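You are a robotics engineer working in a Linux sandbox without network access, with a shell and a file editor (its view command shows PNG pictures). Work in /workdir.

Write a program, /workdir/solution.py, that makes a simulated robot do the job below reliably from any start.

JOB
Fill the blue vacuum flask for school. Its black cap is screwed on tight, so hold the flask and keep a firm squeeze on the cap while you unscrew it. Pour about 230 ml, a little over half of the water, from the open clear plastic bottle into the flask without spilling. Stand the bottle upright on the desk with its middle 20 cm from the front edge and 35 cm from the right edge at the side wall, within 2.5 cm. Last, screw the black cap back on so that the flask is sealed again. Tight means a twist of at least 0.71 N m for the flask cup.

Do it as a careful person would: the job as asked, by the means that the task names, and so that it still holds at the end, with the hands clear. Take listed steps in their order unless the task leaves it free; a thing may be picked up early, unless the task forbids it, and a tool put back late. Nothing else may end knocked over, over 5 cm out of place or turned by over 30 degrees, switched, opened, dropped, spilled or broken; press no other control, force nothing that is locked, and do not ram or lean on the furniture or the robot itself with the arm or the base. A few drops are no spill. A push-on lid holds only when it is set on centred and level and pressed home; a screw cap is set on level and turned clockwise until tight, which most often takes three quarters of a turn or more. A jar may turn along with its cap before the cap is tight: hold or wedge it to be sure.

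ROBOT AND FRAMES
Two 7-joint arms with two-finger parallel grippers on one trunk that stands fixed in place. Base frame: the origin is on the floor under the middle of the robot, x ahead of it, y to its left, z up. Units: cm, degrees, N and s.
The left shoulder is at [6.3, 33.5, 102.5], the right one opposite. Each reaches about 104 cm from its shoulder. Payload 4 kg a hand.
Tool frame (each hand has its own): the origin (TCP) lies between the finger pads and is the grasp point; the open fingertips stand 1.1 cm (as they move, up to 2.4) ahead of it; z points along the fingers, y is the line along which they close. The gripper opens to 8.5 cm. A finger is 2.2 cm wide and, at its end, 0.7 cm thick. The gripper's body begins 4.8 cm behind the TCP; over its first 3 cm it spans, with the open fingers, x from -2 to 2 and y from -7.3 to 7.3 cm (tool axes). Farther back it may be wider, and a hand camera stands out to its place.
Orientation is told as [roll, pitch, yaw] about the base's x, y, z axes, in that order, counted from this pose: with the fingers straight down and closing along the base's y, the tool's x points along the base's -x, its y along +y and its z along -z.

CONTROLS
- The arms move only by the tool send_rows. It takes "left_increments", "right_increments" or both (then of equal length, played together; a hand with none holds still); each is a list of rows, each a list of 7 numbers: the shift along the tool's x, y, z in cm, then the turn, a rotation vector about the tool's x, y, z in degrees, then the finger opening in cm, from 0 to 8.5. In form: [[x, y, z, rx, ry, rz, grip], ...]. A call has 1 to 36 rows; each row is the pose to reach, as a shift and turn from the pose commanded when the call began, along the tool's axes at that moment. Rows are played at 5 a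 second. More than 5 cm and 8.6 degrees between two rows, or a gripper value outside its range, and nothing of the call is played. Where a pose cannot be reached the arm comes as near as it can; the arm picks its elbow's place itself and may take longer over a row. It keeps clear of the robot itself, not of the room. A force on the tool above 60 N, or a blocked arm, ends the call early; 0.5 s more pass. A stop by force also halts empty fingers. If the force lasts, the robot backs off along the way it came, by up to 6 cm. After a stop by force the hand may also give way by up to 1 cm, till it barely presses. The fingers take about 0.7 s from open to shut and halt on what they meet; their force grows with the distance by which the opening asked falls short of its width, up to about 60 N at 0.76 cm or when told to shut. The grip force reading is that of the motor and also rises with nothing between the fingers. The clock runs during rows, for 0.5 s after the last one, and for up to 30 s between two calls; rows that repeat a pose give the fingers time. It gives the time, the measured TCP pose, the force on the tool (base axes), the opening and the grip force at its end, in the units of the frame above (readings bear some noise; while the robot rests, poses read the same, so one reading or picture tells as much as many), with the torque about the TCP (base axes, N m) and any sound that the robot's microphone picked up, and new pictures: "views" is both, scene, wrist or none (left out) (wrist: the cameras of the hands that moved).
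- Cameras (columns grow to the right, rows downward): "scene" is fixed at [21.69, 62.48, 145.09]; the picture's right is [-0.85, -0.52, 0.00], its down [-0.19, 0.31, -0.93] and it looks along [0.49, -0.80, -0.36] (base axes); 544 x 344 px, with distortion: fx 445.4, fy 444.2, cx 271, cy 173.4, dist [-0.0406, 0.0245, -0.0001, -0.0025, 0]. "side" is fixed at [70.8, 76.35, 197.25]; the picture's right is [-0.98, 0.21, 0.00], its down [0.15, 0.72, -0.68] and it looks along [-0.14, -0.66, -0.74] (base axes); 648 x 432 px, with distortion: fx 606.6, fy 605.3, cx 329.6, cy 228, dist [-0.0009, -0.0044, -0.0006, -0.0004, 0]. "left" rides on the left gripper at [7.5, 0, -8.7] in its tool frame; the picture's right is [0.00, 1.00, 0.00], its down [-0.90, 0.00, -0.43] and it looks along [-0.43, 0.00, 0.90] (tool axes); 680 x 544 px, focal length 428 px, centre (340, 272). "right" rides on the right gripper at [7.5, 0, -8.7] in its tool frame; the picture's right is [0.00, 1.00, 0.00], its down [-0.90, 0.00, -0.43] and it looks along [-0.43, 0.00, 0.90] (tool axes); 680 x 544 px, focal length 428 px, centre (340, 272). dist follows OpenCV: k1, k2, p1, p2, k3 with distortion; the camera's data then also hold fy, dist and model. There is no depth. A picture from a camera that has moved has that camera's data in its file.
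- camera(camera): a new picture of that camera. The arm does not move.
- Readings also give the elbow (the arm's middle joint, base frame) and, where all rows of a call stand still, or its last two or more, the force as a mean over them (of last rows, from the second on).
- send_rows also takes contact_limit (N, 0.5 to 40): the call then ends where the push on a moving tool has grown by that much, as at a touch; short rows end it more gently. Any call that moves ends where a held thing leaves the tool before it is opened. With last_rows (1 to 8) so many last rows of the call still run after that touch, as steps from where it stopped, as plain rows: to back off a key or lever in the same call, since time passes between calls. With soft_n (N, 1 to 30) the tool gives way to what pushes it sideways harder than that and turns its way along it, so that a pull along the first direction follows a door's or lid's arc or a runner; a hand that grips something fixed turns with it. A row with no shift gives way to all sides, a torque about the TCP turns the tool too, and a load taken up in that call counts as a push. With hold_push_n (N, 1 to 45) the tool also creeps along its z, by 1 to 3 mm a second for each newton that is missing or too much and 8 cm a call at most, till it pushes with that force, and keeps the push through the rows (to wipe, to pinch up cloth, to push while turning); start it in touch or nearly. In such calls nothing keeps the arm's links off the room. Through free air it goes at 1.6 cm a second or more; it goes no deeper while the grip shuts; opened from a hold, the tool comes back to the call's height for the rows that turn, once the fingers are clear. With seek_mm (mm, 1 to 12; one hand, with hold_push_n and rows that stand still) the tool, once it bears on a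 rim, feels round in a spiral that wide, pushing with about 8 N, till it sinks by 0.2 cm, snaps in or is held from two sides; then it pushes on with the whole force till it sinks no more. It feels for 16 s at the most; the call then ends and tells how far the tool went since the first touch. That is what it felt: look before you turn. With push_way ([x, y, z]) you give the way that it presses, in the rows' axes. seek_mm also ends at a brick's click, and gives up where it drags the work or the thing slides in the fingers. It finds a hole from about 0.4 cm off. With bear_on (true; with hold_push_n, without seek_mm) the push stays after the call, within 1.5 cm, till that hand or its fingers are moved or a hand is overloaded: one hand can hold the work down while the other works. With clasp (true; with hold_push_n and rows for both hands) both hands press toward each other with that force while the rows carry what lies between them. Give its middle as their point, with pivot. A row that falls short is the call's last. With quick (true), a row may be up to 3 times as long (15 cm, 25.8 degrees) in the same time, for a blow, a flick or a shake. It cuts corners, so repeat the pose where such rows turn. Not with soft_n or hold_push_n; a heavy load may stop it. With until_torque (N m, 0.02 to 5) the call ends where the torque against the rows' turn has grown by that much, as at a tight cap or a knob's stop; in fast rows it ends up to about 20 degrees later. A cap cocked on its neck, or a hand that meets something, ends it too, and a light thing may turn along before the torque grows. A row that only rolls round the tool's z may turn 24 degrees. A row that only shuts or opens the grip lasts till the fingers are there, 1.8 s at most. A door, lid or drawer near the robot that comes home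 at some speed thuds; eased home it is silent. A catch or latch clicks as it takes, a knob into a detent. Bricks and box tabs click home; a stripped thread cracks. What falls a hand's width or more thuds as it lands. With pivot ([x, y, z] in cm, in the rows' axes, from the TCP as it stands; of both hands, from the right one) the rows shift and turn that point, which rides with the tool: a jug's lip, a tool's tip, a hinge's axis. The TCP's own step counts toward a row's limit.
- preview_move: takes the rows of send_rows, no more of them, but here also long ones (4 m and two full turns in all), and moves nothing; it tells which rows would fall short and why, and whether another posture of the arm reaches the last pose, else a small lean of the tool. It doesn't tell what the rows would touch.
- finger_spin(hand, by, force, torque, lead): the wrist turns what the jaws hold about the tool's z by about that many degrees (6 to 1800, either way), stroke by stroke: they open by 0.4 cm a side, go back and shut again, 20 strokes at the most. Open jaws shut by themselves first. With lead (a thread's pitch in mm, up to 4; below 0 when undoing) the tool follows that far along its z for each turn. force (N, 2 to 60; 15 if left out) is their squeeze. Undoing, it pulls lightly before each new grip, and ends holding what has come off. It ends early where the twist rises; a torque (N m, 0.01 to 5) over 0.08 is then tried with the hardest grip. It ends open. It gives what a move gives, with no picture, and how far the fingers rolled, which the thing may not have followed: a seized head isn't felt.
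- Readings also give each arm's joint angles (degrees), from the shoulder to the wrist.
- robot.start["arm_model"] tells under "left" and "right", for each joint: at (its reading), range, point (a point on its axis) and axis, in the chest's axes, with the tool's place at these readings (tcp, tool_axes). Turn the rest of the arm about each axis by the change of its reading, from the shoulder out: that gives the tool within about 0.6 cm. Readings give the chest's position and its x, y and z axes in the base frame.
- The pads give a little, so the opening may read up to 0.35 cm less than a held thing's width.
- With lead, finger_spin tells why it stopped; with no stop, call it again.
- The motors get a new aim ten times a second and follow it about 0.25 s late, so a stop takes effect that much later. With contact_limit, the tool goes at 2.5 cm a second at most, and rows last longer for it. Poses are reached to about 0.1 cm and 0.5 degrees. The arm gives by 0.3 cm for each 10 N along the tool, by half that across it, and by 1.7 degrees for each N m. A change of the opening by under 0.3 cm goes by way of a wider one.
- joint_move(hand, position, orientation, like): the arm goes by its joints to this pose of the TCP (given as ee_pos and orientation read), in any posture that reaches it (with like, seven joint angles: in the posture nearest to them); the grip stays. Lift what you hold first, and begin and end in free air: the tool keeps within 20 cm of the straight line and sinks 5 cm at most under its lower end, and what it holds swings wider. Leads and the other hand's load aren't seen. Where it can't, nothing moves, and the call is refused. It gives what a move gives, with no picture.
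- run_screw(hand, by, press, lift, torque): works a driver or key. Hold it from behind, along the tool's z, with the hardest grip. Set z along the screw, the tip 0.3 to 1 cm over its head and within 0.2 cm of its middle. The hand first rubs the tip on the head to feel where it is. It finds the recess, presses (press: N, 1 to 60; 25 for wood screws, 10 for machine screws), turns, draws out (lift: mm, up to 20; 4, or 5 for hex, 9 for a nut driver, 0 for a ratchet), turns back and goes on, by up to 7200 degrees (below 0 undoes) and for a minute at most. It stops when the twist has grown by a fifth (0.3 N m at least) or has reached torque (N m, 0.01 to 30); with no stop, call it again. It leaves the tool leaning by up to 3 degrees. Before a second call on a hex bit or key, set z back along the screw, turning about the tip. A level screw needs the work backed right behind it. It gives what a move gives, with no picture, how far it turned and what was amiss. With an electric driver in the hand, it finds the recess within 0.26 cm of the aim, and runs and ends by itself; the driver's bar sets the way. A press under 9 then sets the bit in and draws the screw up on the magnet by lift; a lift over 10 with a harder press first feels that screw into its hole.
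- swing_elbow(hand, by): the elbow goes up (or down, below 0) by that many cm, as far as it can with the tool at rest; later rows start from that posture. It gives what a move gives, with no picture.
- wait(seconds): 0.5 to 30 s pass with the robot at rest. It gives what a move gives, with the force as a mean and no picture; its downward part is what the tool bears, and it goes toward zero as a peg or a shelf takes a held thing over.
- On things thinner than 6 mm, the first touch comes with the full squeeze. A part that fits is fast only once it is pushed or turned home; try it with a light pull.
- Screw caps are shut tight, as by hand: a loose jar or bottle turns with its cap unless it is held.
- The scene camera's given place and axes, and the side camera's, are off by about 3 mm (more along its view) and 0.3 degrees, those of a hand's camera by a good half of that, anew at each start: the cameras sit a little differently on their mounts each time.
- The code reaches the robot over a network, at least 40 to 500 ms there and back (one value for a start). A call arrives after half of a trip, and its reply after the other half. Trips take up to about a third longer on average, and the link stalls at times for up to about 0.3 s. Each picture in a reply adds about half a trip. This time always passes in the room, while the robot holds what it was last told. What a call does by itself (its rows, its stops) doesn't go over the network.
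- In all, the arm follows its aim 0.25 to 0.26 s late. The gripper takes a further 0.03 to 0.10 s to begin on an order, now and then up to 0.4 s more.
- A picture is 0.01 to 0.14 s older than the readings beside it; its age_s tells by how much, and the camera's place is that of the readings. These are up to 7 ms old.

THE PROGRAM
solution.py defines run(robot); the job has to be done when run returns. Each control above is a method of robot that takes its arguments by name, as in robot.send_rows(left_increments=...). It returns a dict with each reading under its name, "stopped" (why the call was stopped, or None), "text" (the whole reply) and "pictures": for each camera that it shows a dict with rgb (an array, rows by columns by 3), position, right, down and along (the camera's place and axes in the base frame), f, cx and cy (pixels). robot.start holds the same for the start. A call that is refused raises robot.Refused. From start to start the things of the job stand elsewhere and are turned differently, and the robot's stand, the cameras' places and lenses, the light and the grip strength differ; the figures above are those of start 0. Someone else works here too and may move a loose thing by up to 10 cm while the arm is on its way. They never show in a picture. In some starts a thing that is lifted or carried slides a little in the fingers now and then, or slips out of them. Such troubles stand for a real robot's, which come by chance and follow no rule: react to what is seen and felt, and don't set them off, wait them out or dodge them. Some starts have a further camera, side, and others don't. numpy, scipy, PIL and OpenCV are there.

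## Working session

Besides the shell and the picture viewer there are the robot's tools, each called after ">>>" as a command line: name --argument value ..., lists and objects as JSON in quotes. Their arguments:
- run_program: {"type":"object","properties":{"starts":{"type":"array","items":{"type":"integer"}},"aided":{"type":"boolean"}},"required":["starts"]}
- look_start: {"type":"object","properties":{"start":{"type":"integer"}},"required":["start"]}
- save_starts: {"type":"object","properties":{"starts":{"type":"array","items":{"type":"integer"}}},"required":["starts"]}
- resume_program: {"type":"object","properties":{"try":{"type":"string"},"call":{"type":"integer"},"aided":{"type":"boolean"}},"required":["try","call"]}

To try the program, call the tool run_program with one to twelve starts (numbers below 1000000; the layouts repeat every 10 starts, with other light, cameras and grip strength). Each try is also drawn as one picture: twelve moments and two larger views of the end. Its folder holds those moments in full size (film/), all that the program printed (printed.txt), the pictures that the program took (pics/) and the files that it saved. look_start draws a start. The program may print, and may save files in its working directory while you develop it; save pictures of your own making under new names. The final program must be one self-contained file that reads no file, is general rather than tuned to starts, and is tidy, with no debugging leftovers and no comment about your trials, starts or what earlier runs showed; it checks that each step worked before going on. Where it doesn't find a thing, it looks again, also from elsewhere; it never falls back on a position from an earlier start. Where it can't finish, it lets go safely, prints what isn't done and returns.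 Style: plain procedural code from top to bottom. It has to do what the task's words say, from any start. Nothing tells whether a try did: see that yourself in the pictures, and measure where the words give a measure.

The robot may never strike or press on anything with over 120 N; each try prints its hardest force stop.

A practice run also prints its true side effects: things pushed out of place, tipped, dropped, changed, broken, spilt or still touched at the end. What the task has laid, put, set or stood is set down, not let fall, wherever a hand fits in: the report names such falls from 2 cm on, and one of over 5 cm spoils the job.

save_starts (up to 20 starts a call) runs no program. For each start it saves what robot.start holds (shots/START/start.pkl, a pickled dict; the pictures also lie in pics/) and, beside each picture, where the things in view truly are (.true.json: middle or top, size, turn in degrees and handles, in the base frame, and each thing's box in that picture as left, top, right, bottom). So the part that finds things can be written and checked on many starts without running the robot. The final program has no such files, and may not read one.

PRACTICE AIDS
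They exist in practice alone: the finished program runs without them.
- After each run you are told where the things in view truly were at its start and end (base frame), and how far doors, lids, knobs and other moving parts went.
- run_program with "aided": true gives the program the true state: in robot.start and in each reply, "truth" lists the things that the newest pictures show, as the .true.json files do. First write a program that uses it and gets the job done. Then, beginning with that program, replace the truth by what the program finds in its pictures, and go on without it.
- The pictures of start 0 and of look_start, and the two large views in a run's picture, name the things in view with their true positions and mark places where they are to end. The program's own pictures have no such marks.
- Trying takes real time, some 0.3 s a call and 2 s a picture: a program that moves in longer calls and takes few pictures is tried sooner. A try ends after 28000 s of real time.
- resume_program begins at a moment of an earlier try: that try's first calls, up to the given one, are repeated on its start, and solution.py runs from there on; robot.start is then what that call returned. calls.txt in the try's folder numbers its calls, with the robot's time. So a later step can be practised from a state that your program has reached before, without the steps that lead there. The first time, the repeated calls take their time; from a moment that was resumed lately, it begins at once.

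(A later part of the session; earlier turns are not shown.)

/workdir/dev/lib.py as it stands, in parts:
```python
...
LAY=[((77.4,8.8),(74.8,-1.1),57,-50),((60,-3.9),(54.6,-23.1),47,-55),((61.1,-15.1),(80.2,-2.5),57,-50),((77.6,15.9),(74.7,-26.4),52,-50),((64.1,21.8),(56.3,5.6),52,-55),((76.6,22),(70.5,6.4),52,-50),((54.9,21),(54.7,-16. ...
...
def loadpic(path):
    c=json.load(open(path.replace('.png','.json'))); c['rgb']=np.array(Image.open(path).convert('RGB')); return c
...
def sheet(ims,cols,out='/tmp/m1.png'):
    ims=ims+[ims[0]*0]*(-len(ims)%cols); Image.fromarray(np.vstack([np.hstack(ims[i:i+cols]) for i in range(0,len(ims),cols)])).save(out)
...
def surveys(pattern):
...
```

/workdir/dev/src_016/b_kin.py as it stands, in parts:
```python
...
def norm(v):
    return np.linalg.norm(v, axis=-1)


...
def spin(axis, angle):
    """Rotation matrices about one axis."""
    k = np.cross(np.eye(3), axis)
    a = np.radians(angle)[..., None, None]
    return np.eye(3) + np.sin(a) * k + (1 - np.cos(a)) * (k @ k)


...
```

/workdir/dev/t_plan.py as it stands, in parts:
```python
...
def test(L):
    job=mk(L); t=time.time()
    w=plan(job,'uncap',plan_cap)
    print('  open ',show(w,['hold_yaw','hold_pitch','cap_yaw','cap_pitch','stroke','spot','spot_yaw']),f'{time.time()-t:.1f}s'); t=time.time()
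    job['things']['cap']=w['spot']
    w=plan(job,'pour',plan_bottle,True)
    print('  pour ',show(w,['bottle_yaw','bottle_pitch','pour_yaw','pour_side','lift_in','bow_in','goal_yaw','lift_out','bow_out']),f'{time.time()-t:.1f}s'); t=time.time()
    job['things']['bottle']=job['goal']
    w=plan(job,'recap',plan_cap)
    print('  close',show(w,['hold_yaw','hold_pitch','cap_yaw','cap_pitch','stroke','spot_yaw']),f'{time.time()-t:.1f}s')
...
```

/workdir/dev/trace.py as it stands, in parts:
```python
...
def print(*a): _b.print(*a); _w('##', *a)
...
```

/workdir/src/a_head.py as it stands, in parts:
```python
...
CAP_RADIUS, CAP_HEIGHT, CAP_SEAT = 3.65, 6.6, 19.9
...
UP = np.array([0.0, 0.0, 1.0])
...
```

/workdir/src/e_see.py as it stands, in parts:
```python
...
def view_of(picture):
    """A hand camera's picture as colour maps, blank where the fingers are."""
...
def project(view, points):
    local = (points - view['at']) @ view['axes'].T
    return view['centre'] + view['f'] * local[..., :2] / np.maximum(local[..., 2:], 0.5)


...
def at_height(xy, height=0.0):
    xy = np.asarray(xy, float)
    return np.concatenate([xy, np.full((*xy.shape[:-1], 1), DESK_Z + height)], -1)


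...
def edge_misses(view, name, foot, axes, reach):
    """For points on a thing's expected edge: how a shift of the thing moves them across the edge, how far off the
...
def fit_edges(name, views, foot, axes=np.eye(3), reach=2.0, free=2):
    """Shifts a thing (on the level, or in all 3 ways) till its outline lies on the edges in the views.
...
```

```bash
cd /workdir && sed -n 42,90p runs/018_start119/trace.txt | cut -c1-250; ls runs/018_start119/pics | tr '\n' ' '
```

```text
[36] 180s open_flask<run<run L t=99.0 p=[71.79, 26.28, 102.32] F=[-0.6, -0.5, 2.7] T=[-0.11, 0.13, -0.02] g=7.39/52 q=[ 32.  43.  29.  59.   9.  67. -65.]
[37] 182s feel<open_flask<run L t=100.4 p=[71.82, 26.28, 102.76] F=[0.18, 0.1, -0.41] T=[-0.02, -0.05, -0.04] g=7.39/51
[38] 185s feel<open_flask<run L t=102.0 p=[71.85, 26.23, 103.63] F=[-0.3, -0.03, -0.17] T=[0.01, -0.01, -0.03] g=7.39/52
## The cap is off after 370 degrees.
[39] 189s move<open_flask<run L t=103.8 p=[71.74, 26.4, 109.84] F=[-1.2, 0.0, -0.7] T=[0.02, 0.03, 0.02] g=7.39/51
[40] 199s move<set_down<open_flask L t=109.4 p=[68.44, 55.02, 88.71] F=[0.1, -0.2, -3.1] T=[-0.01, -0.13, 0.03] g=0.0/28 q=[-37.  47. -10.  75. -27.  46.  77.] ['heard: thud', 'stopped in row 25 (left hand): the held thing left the tool; the commande
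## Setback: the left hand was stopped: stopped in row 25 (left hand): the held thing left the tool; the commanded pose is now the measured one.
[41] 201s set_fingers<withdraw<clear_hands L t=110.5 p=[68.49, 55.1, 89.09] F=[0.0, -0.9, 0.1] T=[0.01, -0.04, 0.01] g=8.5/0
[42] 207s move<withdraw<clear_hands L t=114.4 p=[68.47, 54.98, 118.27] F=[0.1, 0.6, 0.7] T=[0.05, -0.02, -0.03] g=8.5/0 q=[-33.  40.  -7.  32. -21.  90.  54.]
[43] 210s move<withdraw<clear_hands L t=115.2 p=[68.47, 54.98, 118.26] F=[-0.01, -0.35, 0.09] T=[0.0, 0.04, 0.0] g=8.5/0
[44] 216s rest<withdraw<clear_hands L t=119.3 p=[39.99, 30.02, 124.98] F=[-0.4, -0.9, 0.3] T=[-0.01, 0.0, 0.0] g=8.5/0 q=[  3. -28.   0. 107.  -3.  53.   4.] like=[  3. -28.   0. 107.  -3.  53.   4.]
[45] 217s set_fingers<withdraw<clear_hands R t=120.3 p=[71.97, 26.23, 86.5] F=[-0.3, 0.8, 0.2] T=[-0.03, -0.01, 0.01] g=8.53/0
[46] 219s move<withdraw<clear_hands R t=122.1 p=[65.25, 18.9, 87.27] F=[0.1, -0.2, 0.6] T=[-0.03, 0.0, 0.04] g=8.53/0
[47] 222s move<withdraw<clear_hands R t=124.6 p=[65.22, 18.93, 118.08] F=[0.8, 0.8, -0.8] T=[0.0, 0.02, 0.02] g=8.53/0 q=[ 28.  34. -21.  60.  10.  34.   2.]
[48] 226s rest<withdraw<clear_hands R t=128.1 p=[39.97, -30.05, 125.02] F=[0.1, -0.3, 0.1] T=[0.01, 0.0, -0.03] g=8.53/0 q=[  3. -28.   1. 107.  -3.  53.   4.] like=[  3. -28.   0. 107.  -3.  53.   4.]
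[49] 228s survey<survey<run L PIC flask[71.7, 26.1, 90.6]y25t0 bottle[61.2, -5.2, 88.6]y-121t0
[50] 229s survey<survey<run R PIC flask[71.7, 26.1, 90.6]y25t0 bottle[61.2, -5.2, 88.6]y-121t0
[51] 232s move<survey<survey L t=130.2 p=[43.12, 8.84, 124.96] F=[-0.2, -0.1, 0.2] T=[0.0, -0.02, 0.03] g=8.5/0
[52] 234s survey<survey<run L PIC flask[71.7, 26.1, 90.6]y25t0 bottle[61.2, -5.2, 88.6]y-121t0
[53] 237s move<survey<survey L t=133.0 p=[41.99, 49.98, 125.06] F=[-1.0, 0.0, -0.3] T=[-0.03, 0.02, 0.0] g=8.5/0 q=[  8. -19.  40.  97. -18.  61.  42.]
[54] 238s survey<survey<run L PIC flask[71.7, 26.1, 90.6]y25t0 bottle[61.2, -5.2, 88.6]y-121t0
[55] 240s move<survey<survey L t=134.8 p=[39.88, 30.04, 125.06] F=[-1.0, -0.1, -0.4] T=[0.04, -0.04, 0.05] g=8.5/0
[56] 242s move<survey<survey R t=136.6 p=[43.03, -9.09, 124.86] F=[0.4, -0.4, 0.1] T=[-0.02, 0.0, -0.01] g=8.53/0
[57] 244s survey<survey<run R PIC flask[71.7, 26.1, 90.6]y25t0 bottle[61.2, -5.2, 88.6]y-121t0
[58] 246s move<survey<survey R t=138.5 p=[39.84, -29.92, 124.86] F=[0.2, 0.3, 0.1] T=[-0.01, 0.02, 0.0] g=8.53/0
   fit flask [71.97, 27.13, 78.0] -> [71.89, 26.36, 78.0] [0.96, 1.0, 0.92, 1.0, 1.0]
   fit bottle [61.25, -4.97, 78.0] -> [61.15, -4.88, 78.0] [0.97, 0.81, 0.91, nan, 0.77]
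   fit cap [76.77, 50.17, 78.0] -> [76.69, 50.16, 78.0] [0.62, nan, 0.42, 0.8, nan]
   SURVEY False [67.33, -14.91] {'mug': [59.88, 37.02], 'lid': [55.92, -25.01], 'flask': [71.89, 26.36], 'bottle': [61.15, -4.88], 'cap': [76.69, 50.16]}
   PLAN handle the bottle 12s cost=13.8 bottle_yaw=-25.2 bottle_pitch=5.2 bottle_look=38.8 pour_yaw=-15.4 pour_side=1.0 lift_in=6.4 bow_in=3.1 goal_yaw=-49.8 lift_out=10.9 bow_out=-1.8 hand=right
[59] 273s approach<move_bottle<run R t=153.4 p=[52.11, -0.59, 117.95] F=[0.2, -0.4, 0.5] T=[-0.01, -0.02, -0.03] g=8.53/0 q=[ 56.  25.  -6.  71.  54.  84. -93.] like=[ 56.  25.  -7.  71.  55.  85. -93.]
[60] 275s recheck<approach<move_bottle R PIC flask[71.7, 26.1, 90.6]y25t0 bottle[61.2, -5.2, 88.6]y-121t0
   fit bottle [61.15, -4.88, 78.0] -> [61.37, -5.17, 78.0] [0.83]
[61] 278s move<approach<move_bottle R t=156.0 p=[52.31, -0.8, 90.95] F=[-0.7, -0.3, -0.5] T=[0.03, 0.04, 0.04] g=8.53/0
[62] 281s recheck<approach<move_bottle R PIC flask[71.7, 26.1, 90.6]y25t0 bottle[61.2, -5.2, 88.6]y-121t0
   ring [61.37, -5.17, 97.9] -> [-0.1, 0.08, 0.11]
[63] 283s move<approach<move_bottle R t=156.9 p=[52.27, -0.7, 90.97] F=[-0.3, 0.3, 0.3] T=[0.01, 0.0, 0.04] g=8.53/0
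[64] 285s move<approach<move_bottle R t=158.9 p=[61.22, -5.11, 89.86] F=[0.5, 0.5, -0.3] T=[0.01, -0.01, 0.02] g=8.53/0
[65] 287s recheck<move_bottle<run R PIC flask[71.7, 26.1, 90.6]y25t0 bottle[61.2, -5.2, 88.6]y-121t0
   ring [61.27, -5.09, 97.9] -> [0.15, -0.1, 0.09]
[66] 289s move<move_bottle<run R t=159.9 p=[61.38, -5.21, 90.01] F=[-0.4, 0.8, 0.2] T=[0.0, -0.05, 0.01] g=8.53/0
[67] 292s set_fingers<grip<move_bottle R t=161.8 p=[61.33, -5.22, 90.05] F=[-0.95, -0.08, 1.56] T=[-0.01, 0.01, 0.05] g=5.92/50
[68] 295s move<carry<move_bottle R t=163.2 p=[61.4, -5.33, 98.43] F=[-0.5, 1.5, -4.3] T=[0.04, -0.01, 0.0] g=5.92/49
[69] 297s move<carry<move_bottle R t=164.6 p=[61.72, 4.53, 98.33] F=[-0.7, -0.5, -5.0] T=[0.02, 0.02, 0.02] g=5.92/49
[70] 300s move<carry<move_bottle R t=166.1 p=[67.96, 12.25, 98.4] F=[0.2, 0.1, -3.5] T=[0.03, 0.06, 0.01] g=5.92/50
[71] 302s move<carry<move_bottle R t=166.9 p=[67.93, 12.24, 98.4] F=[-0.33, 0.11, -4.21] T=[-0.01, -0.01, -0.02] g=5.92/50
[72] 304s pour<move_bottle<run R PIC flask[71.7, 26.1, 90.6]y25t0 bottle[67.8, 12.3, 97.0]y-112t1 cup[76.3, 49.7, 81.7]y-177t90
   ring [67.93, 12.24, 106.3] -> [-0.03, 0.15, 0.05]
[73] 309s tilt_bottle<pour<move_bottle R t=169.9 p=[69.33, 16.78, 103.24] F=[-0.2, -0.1, -5.0] T=[0.16, -0.11, -0.01] g=5.92/50 q=[ 63.  72.   8.  39.  84.  77. -49.]
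000_left.json 000_left.png 000_right.json 000_right.png 000_scene.json 000_scene.png 000_side.json 000_side.png 009_left.json 009_left.png 010_right.json 010_right.png 012_left.json 012_left.png 014_left.json 014_left.png 018_right.json 018_right.png 022_right.json 022_right.png 024_right.json 024_right.png 065_left.json 065_left.png 066_right.json 066_right.png 069_left.json 069_left.png 071_left.json 071_left.png 074_right.json 074_right.png 079_right.json 079_right.png 081_right.json 081_right.png 084_right.json 084_right.png 092_right.json 092_right.png 096_right.json 096_right.png 122_left.json 122_left.png 123_right.json 123_right.png 125_left.json 125_left.png 127_left.json 127_left.png 131_right.json 131_right.png 
```

```bash
cd /workdir && cat > /tmp/a.py <<'EOF'
exec(open('/workdir/dev/lib.py').read())
r='runs/018_start119/pics/'
ims=[]
for f in ['065_left','069_left','071_left','092_right','096_right','122_left']:
    p=loadpic(r+f+'.png'); v=view_of(p); c=project(v,np.array([76.3,49.7,81.7])); k=420/2/(v['f']*11/norm(v['at']-[76.3,49.7,81.7]))
    M=np.array([[k,0,210-k*c[0]],[0,k,210-k*c[1]]]); im=cv2.warpAffine(p['rgb'],M,(420,420),flags=cv2.INTER_CUBIC); ims.append((255*(im/255)**0.6).astype(np.uint8))
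sheet(ims,3)
EOF
python /tmp/a.py; grep -l "PIC" runs/018_start100/trace.txt; grep "fetch_cap.*PIC" -A2 runs/018_start100/trace.txt | cut -c1-200; ls runs/018_start100/pics | tail -24 | tr '\n' ' '
```

```text
runs/018_start100/trace.txt
[121] 1279s recheck<fetch_cap<seal_flask L PIC flask[77.4, 8.7, 90.6]y145t0 bottle[77.0, -15.0, 88.6]y154t0 cup[75.9, 27.5, 81.3]y106t0
   fit cap [75.67, 27.43, 78.0] -> [75.91, 27.5, 78.0] [0.93]
[122] 1283s move<fetch_cap<seal_flask L t=311.1 p=[76.02, 27.49, 81.94] F=[-0.4, 0.4, 0.6] T=[0.01, 0.01, 0.0] g=8.53/0
--
[125] 1297s fetch_cap<seal_flask<run L PIC flask[77.4, 8.7, 90.6]y145t0 bottle[77.0, -15.0, 88.6]y154t0 cup[77.2, 8.4, 109.0]y105t0
   fit cap [77.31, 8.38, 105.83] -> [77.27, 8.44, 105.61] [0.88]
   fit cap [77.31, 8.38, 105.83] -> [77.21, 8.42, 105.83] [0.86]
130_left.json 130_left.png 133_right.json 133_right.png 137_right.json 137_right.png 139_right.json 139_right.png 145_left.json 145_left.png 148_left.json 148_left.png 152_left.json 152_left.png 185_left.json 185_left.png 186_right.json 186_right.png 188_left.json 188_left.png 190_left.json 190_left.png 193_right.json 193_right.png 
```

View /tmp/m1.png

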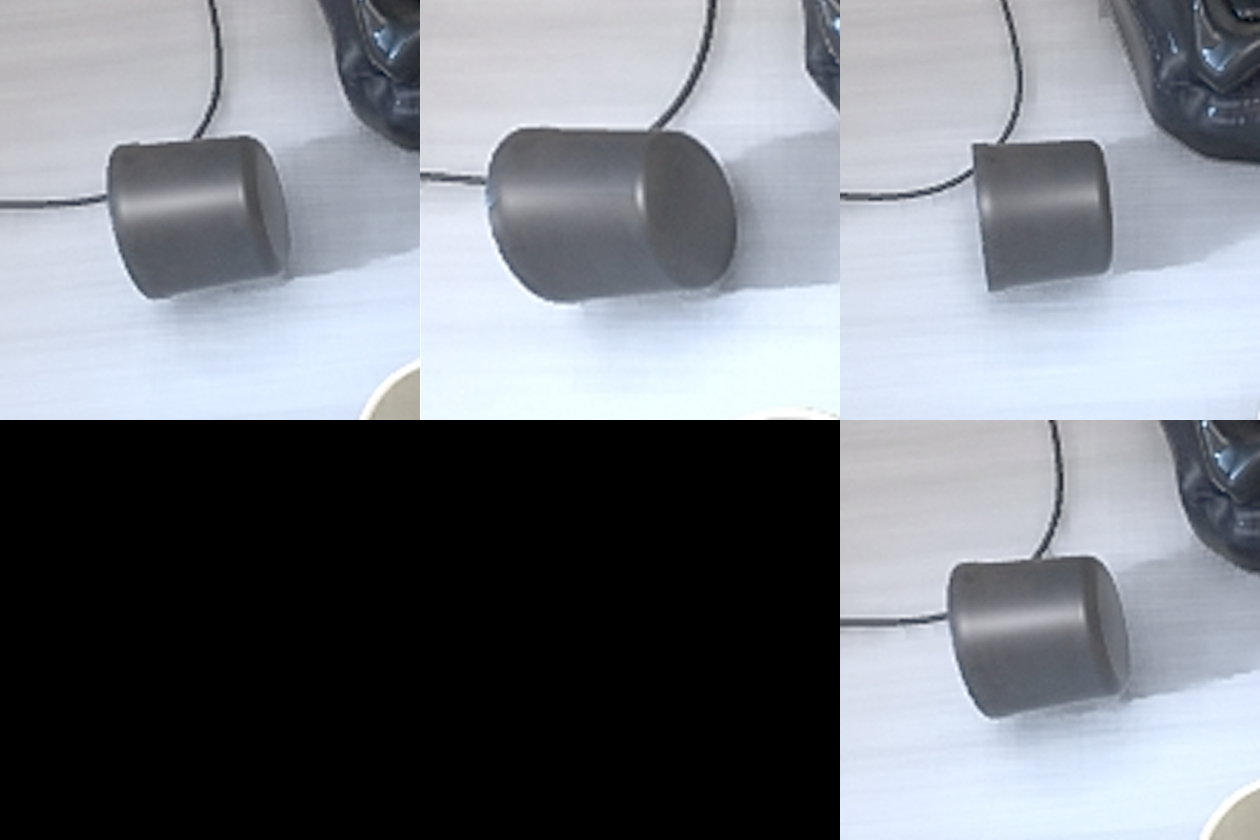

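```bash
cd /workdir && cat > dev/t_lie.py <<'EOF'
exec(open('/workdir/dev/lib.py').read())
def cap_axes(yaw, lean):
    return spin(UP, np.array(yaw,float)) @ spin([0,1,0], np.array(lean,float))
def cap_foot(place, yaw, lean):
    axes = cap_axes(yaw, lean)
    return at_height(place, 3.55 if lean == 90 else CAP_HEIGHT/2) - axes[:,2]*CAP_HEIGHT/2, axes
def score(views, place, yaw, lean):
    foot, axes = cap_foot(place, yaw, lean); out=[]
    for v in views:
        f,sh = fit_edges('cap',[v],foot,axes,reach=1.5)
        _, m, c = edge_misses(v,'cap',f,axes,0.5)
        out.append(np.mean(c*np.exp(-(m/0.1)**2)) if len(m)>100 else np.nan)
    return np.array(out)
for s,files,tr in surveys(sys.argv[1]):
    if 'cup' not in tr or tr['cup'][0][2]>90: continue
    views=[view_of(loadpic(f)) for f in files]; place=tr['cup'][0][:2]+0.3
    t=time.time()
    H=[(0,0),(0,180)]+[(y,90) for y in range(0,360,15)]
    S=np.array([score(views,place,*h) for h in H]); m=np.nanmean(S,1); k=2+np.argmax(m[2:])
    print(s,tr['cup'],'up',S[0],f'{m[0]:.2f} down {m[1]:.2f} lying {H[k][0]} {m[k]:.2f} opp {m[2+(k-2+12)%24]:.2f}',f'{time.time()-t:.1f}s')
EOF
python -W ignore dev/t_lie.py 'runs/018*'
```

```text
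100 (array([75.9, 27.5, 81.3]), 106.0, 0.0) up [0.83  nan 0.85 0.83 0.85] 0.84 down 0.48 lying 45 0.37 opp 0.35 7.7s
100 (array([75.9, 27.5, 81.3]), 106.0, 0.0) up [0.83  nan 0.86 0.82 0.86] 0.84 down 0.48 lying 45 0.37 opp 0.35 8.2s
101 (array([68.3, 12.6, 81.3]), 9.0, 0.0) up [0.82 0.41 0.83 0.83 0.83] 0.74 down 0.45 lying 315 0.30 opp 0.26 9.0s
101 (array([68.3, 12.6, 81.3]), 9.0, 0.0) up [0.81 0.42 0.8  0.81 0.84] 0.74 down 0.45 lying 315 0.31 opp 0.26 8.8s
102 (array([68.4,  7.4, 81.3]), -107.0, 0.0) up [0.83 0.85 0.77 0.83 0.85] 0.83 down 0.52 lying 120 0.34 opp 0.33 8.9s
102 (array([68.4,  7.4, 81.3]), -107.0, 0.0) up [0.82 0.84 0.77 0.83 0.83] 0.82 down 0.51 lying 120 0.34 opp 0.33 9.3s
103 (array([62.3, 36. , 81.3]), 170.0, 0.0) up [0.82  nan 0.83 0.8   nan] 0.82 down 0.53 lying 60 0.31 opp 0.29 6.5s
103 (array([62.3, 36. , 81.3]), 170.0, 0.0) up [0.83  nan 0.84 0.8   nan] 0.82 down 0.52 lying 60 0.30 opp 0.29 6.0s
104 (array([71.2, -0.5, 81.3]), 77.0, 0.0) up [0.83 0.86 0.83  nan 0.81] 0.83 down 0.50 lying 315 0.36 opp 0.34 7.9s
104 (array([71.2, -0.5, 81.3]), 77.0, 0.0) up [0.82 0.87 0.82  nan 0.82] 0.83 down 0.49 lying 315 0.36 opp 0.35 7.2s
105 (array([61.6, 36.6, 81.3]), -153.0, 0.0) up [0.73  nan 0.77 0.73  nan] 0.74 down 0.55 lying 60 0.33 opp 0.31 6.1s
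105 (array([61.6, 36.6, 81.3]), -153.0, 0.0) up [0.75  nan 0.77 0.72  nan] 0.75 down 0.56 lying 60 0.32 opp 0.30 5.8s
106 (array([64.7,  4.6, 81.3]), -171.0, 0.0) up [0.85 0.81 0.79 0.31 0.71] 0.69 down 0.47 lying 45 0.33 opp 0.32 7.7s
106 (array([64.7,  4.6, 81.3]), -171.0, 0.0) up [0.83 0.81 0.81 0.31 0.71] 0.69 down 0.46 lying 45 0.34 opp 0.33 7.9s
107 (array([64.1, 11.6, 81.3]), 99.0, 0.0) up [0.79 0.74 0.74 0.8  0.71] 0.76 down 0.54 lying 240 0.35 opp 0.31 8.1s
107 (array([64.1, 11.6, 81.3]), 99.0, 0.0) up [0.79 0.78 0.76 0.81 0.71] 0.77 down 0.54 lying 240 0.35 opp 0.30 7.2s
108 (array([62.6, -0.3, 81.3]), -121.0, 0.0) up [0.85 0.84 0.78  nan 0.81] 0.82 down 0.53 lying 315 0.32 opp 0.29 5.4s
108 (array([62.6, -0.3, 81.3]), -121.0, 0.0) up [0.84 0.84 0.76  nan 0.79] 0.81 down 0.52 lying 315 0.32 opp 0.30 7.2s
109 (array([68.6, 55.1, 81.3]), -18.0, 0.0) up [0.83  nan 0.84 0.79  nan] 0.82 down 0.56 lying 240 0.44 opp 0.39 5.5s
109 (array([68.6, 55.1, 81.3]), -18.0, 0.0) up [0.85  nan 0.83 0.79  nan] 0.82 down 0.56 lying 240 0.44 opp 0.39 5.8s
116 (array([64.3,  4.4, 81.3]), 106.0, 0.0) up [0.82 0.79 0.81 0.22 0.79] 0.69 down 0.44 lying 45 0.32 opp 0.30 7.3s
116 (array([64.3,  4.4, 81.3]), 106.0, 0.0) up [0.85 0.8  0.81 0.36 0.8 ] 0.72 down 0.44 lying 45 0.33 opp 0.29 7.5s
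119 (array([76.3, 49.7, 81.7]), -177.0, 90.0) up [0.24  nan 0.21 0.36  nan] 0.27 down 0.23 lying 270 0.67 opp 0.48 5.9s
```

```bash
cd /workdir && cat > dev/t_moved.py <<'EOF'
exec(open('/workdir/dev/lib.py').read())
for r in sorted(glob.glob(sys.argv[1])):
    s=int(r.split('start')[1]); L=LAY[s%10]
    try: S=[eval(l[l.index('{'):]) for l in open(r+'/trace.txt') if 'SURVEY' in l]
    except Exception: continue
    if not S: continue
    d=lambda k:max([norm(np.array(x[k])-S[0][k]) for x in S if k in x and k in S[0]] or [-1])
    print(r[5:],len(S),f"flask {norm(np.array(S[0]['flask'])-L[0]):.1f}/{d('flask'):.1f} bottle {norm(np.array(S[0]['bottle'])-L[1]):.1f} mug {S[0].get('mug')} {d('mug'):.1f} lid {S[0].get('lid')} {d('lid'):.1f}")
EOF
python dev/t_moved.py 'runs/01[678]*'
```

```text
016_start40 4 flask 0.1/0.2 bottle 0.3 mug [71.23, 48.68] 1.0 lid [65.09, -24.77] 0.5
016_start41 4 flask 0.1/0.1 bottle 0.2 mug [60.87, 30.07] 0.0 lid [56.14, -30.96] 1.1
016_start43 5 flask 0.3/0.2 bottle 0.4 mug [78.18, 43.72] 0.0 lid [60.58, -25.13] 0.7
016_start46 2 flask 0.0/0.1 bottle 0.3 mug [68.19, 43.2] 0.0 lid [55.89, -24.24] 0.0
017_start52 4 flask 0.1/0.2 bottle 0.2 mug [70.93, 28.79] 0.0 lid [66.19, -25.69] 0.5
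017_start54 4 flask 0.2/0.3 bottle 0.2 mug [66.03, 51.61] 0.0 lid [60.67, -29.87] 0.5
017_start55 4 flask 0.2/0.4 bottle 0.2 mug [65.04, 54.32] 1.0 lid [60.69, -24.67] 0.5
017_start57 5 flask 0.2/0.1 bottle 0.3 mug [66.26, 59.71] 0.0 lid [60.89, -24.77] 0.5
018_start100 4 flask 0.1/0.1 bottle 0.3 mug [71.23, 48.78] 0.0 lid [65.08, -25.17] 0.5
018_start101 4 flask 0.1/0.1 bottle 0.3 mug [60.13, 30.24] 0.0 lid None -1.0
018_start102 4 flask 0.0/0.2 bottle 0.1 mug [70.05, 28.89] 0.0 lid [65.58, -25.57] 0.5
018_start103 4 flask 0.3/0.2 bottle 0.3 mug [77.0, 43.9] 1.0 lid [60.5, -25.1] 0.7
018_start104 4 flask 0.2/0.4 bottle 0.2 mug [65.8, 52.0] 0.0 lid [60.3, -29.5] 0.5
018_start105 4 flask 0.4/0.5 bottle 0.1 mug [66.24, 54.61] 1.0 lid [60.39, -24.86] 0.5
018_start106 4 flask 0.0/0.1 bottle 0.0 mug [68.2, 43.6] 0.0 lid [56.2, -24.4] 1.6
018_start107 4 flask 0.3/0.2 bottle 0.0 mug [66.26, 58.91] 0.0 lid [60.89, -25.57] 1.1
018_start108 4 flask 0.2/0.2 bottle 0.3 mug [65.1, 33.83] 0.0 lid [61.09, -24.63] 0.7
018_start109 4 flask 0.1/0.2 bottle 0.1 mug [61.2, 36.9] 1.0 lid [55.7, -24.6] 1.0
018_start116 4 flask 0.2/0.3 bottle 0.3 mug [68.8, 43.8] 0.0 lid [56.3, -24.7] 1.0
018_start119 3 flask 0.3/0.2 bottle 0.2 mug [60.88, 37.03] 1.0 lid [55.92, -24.51] 0.7
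```

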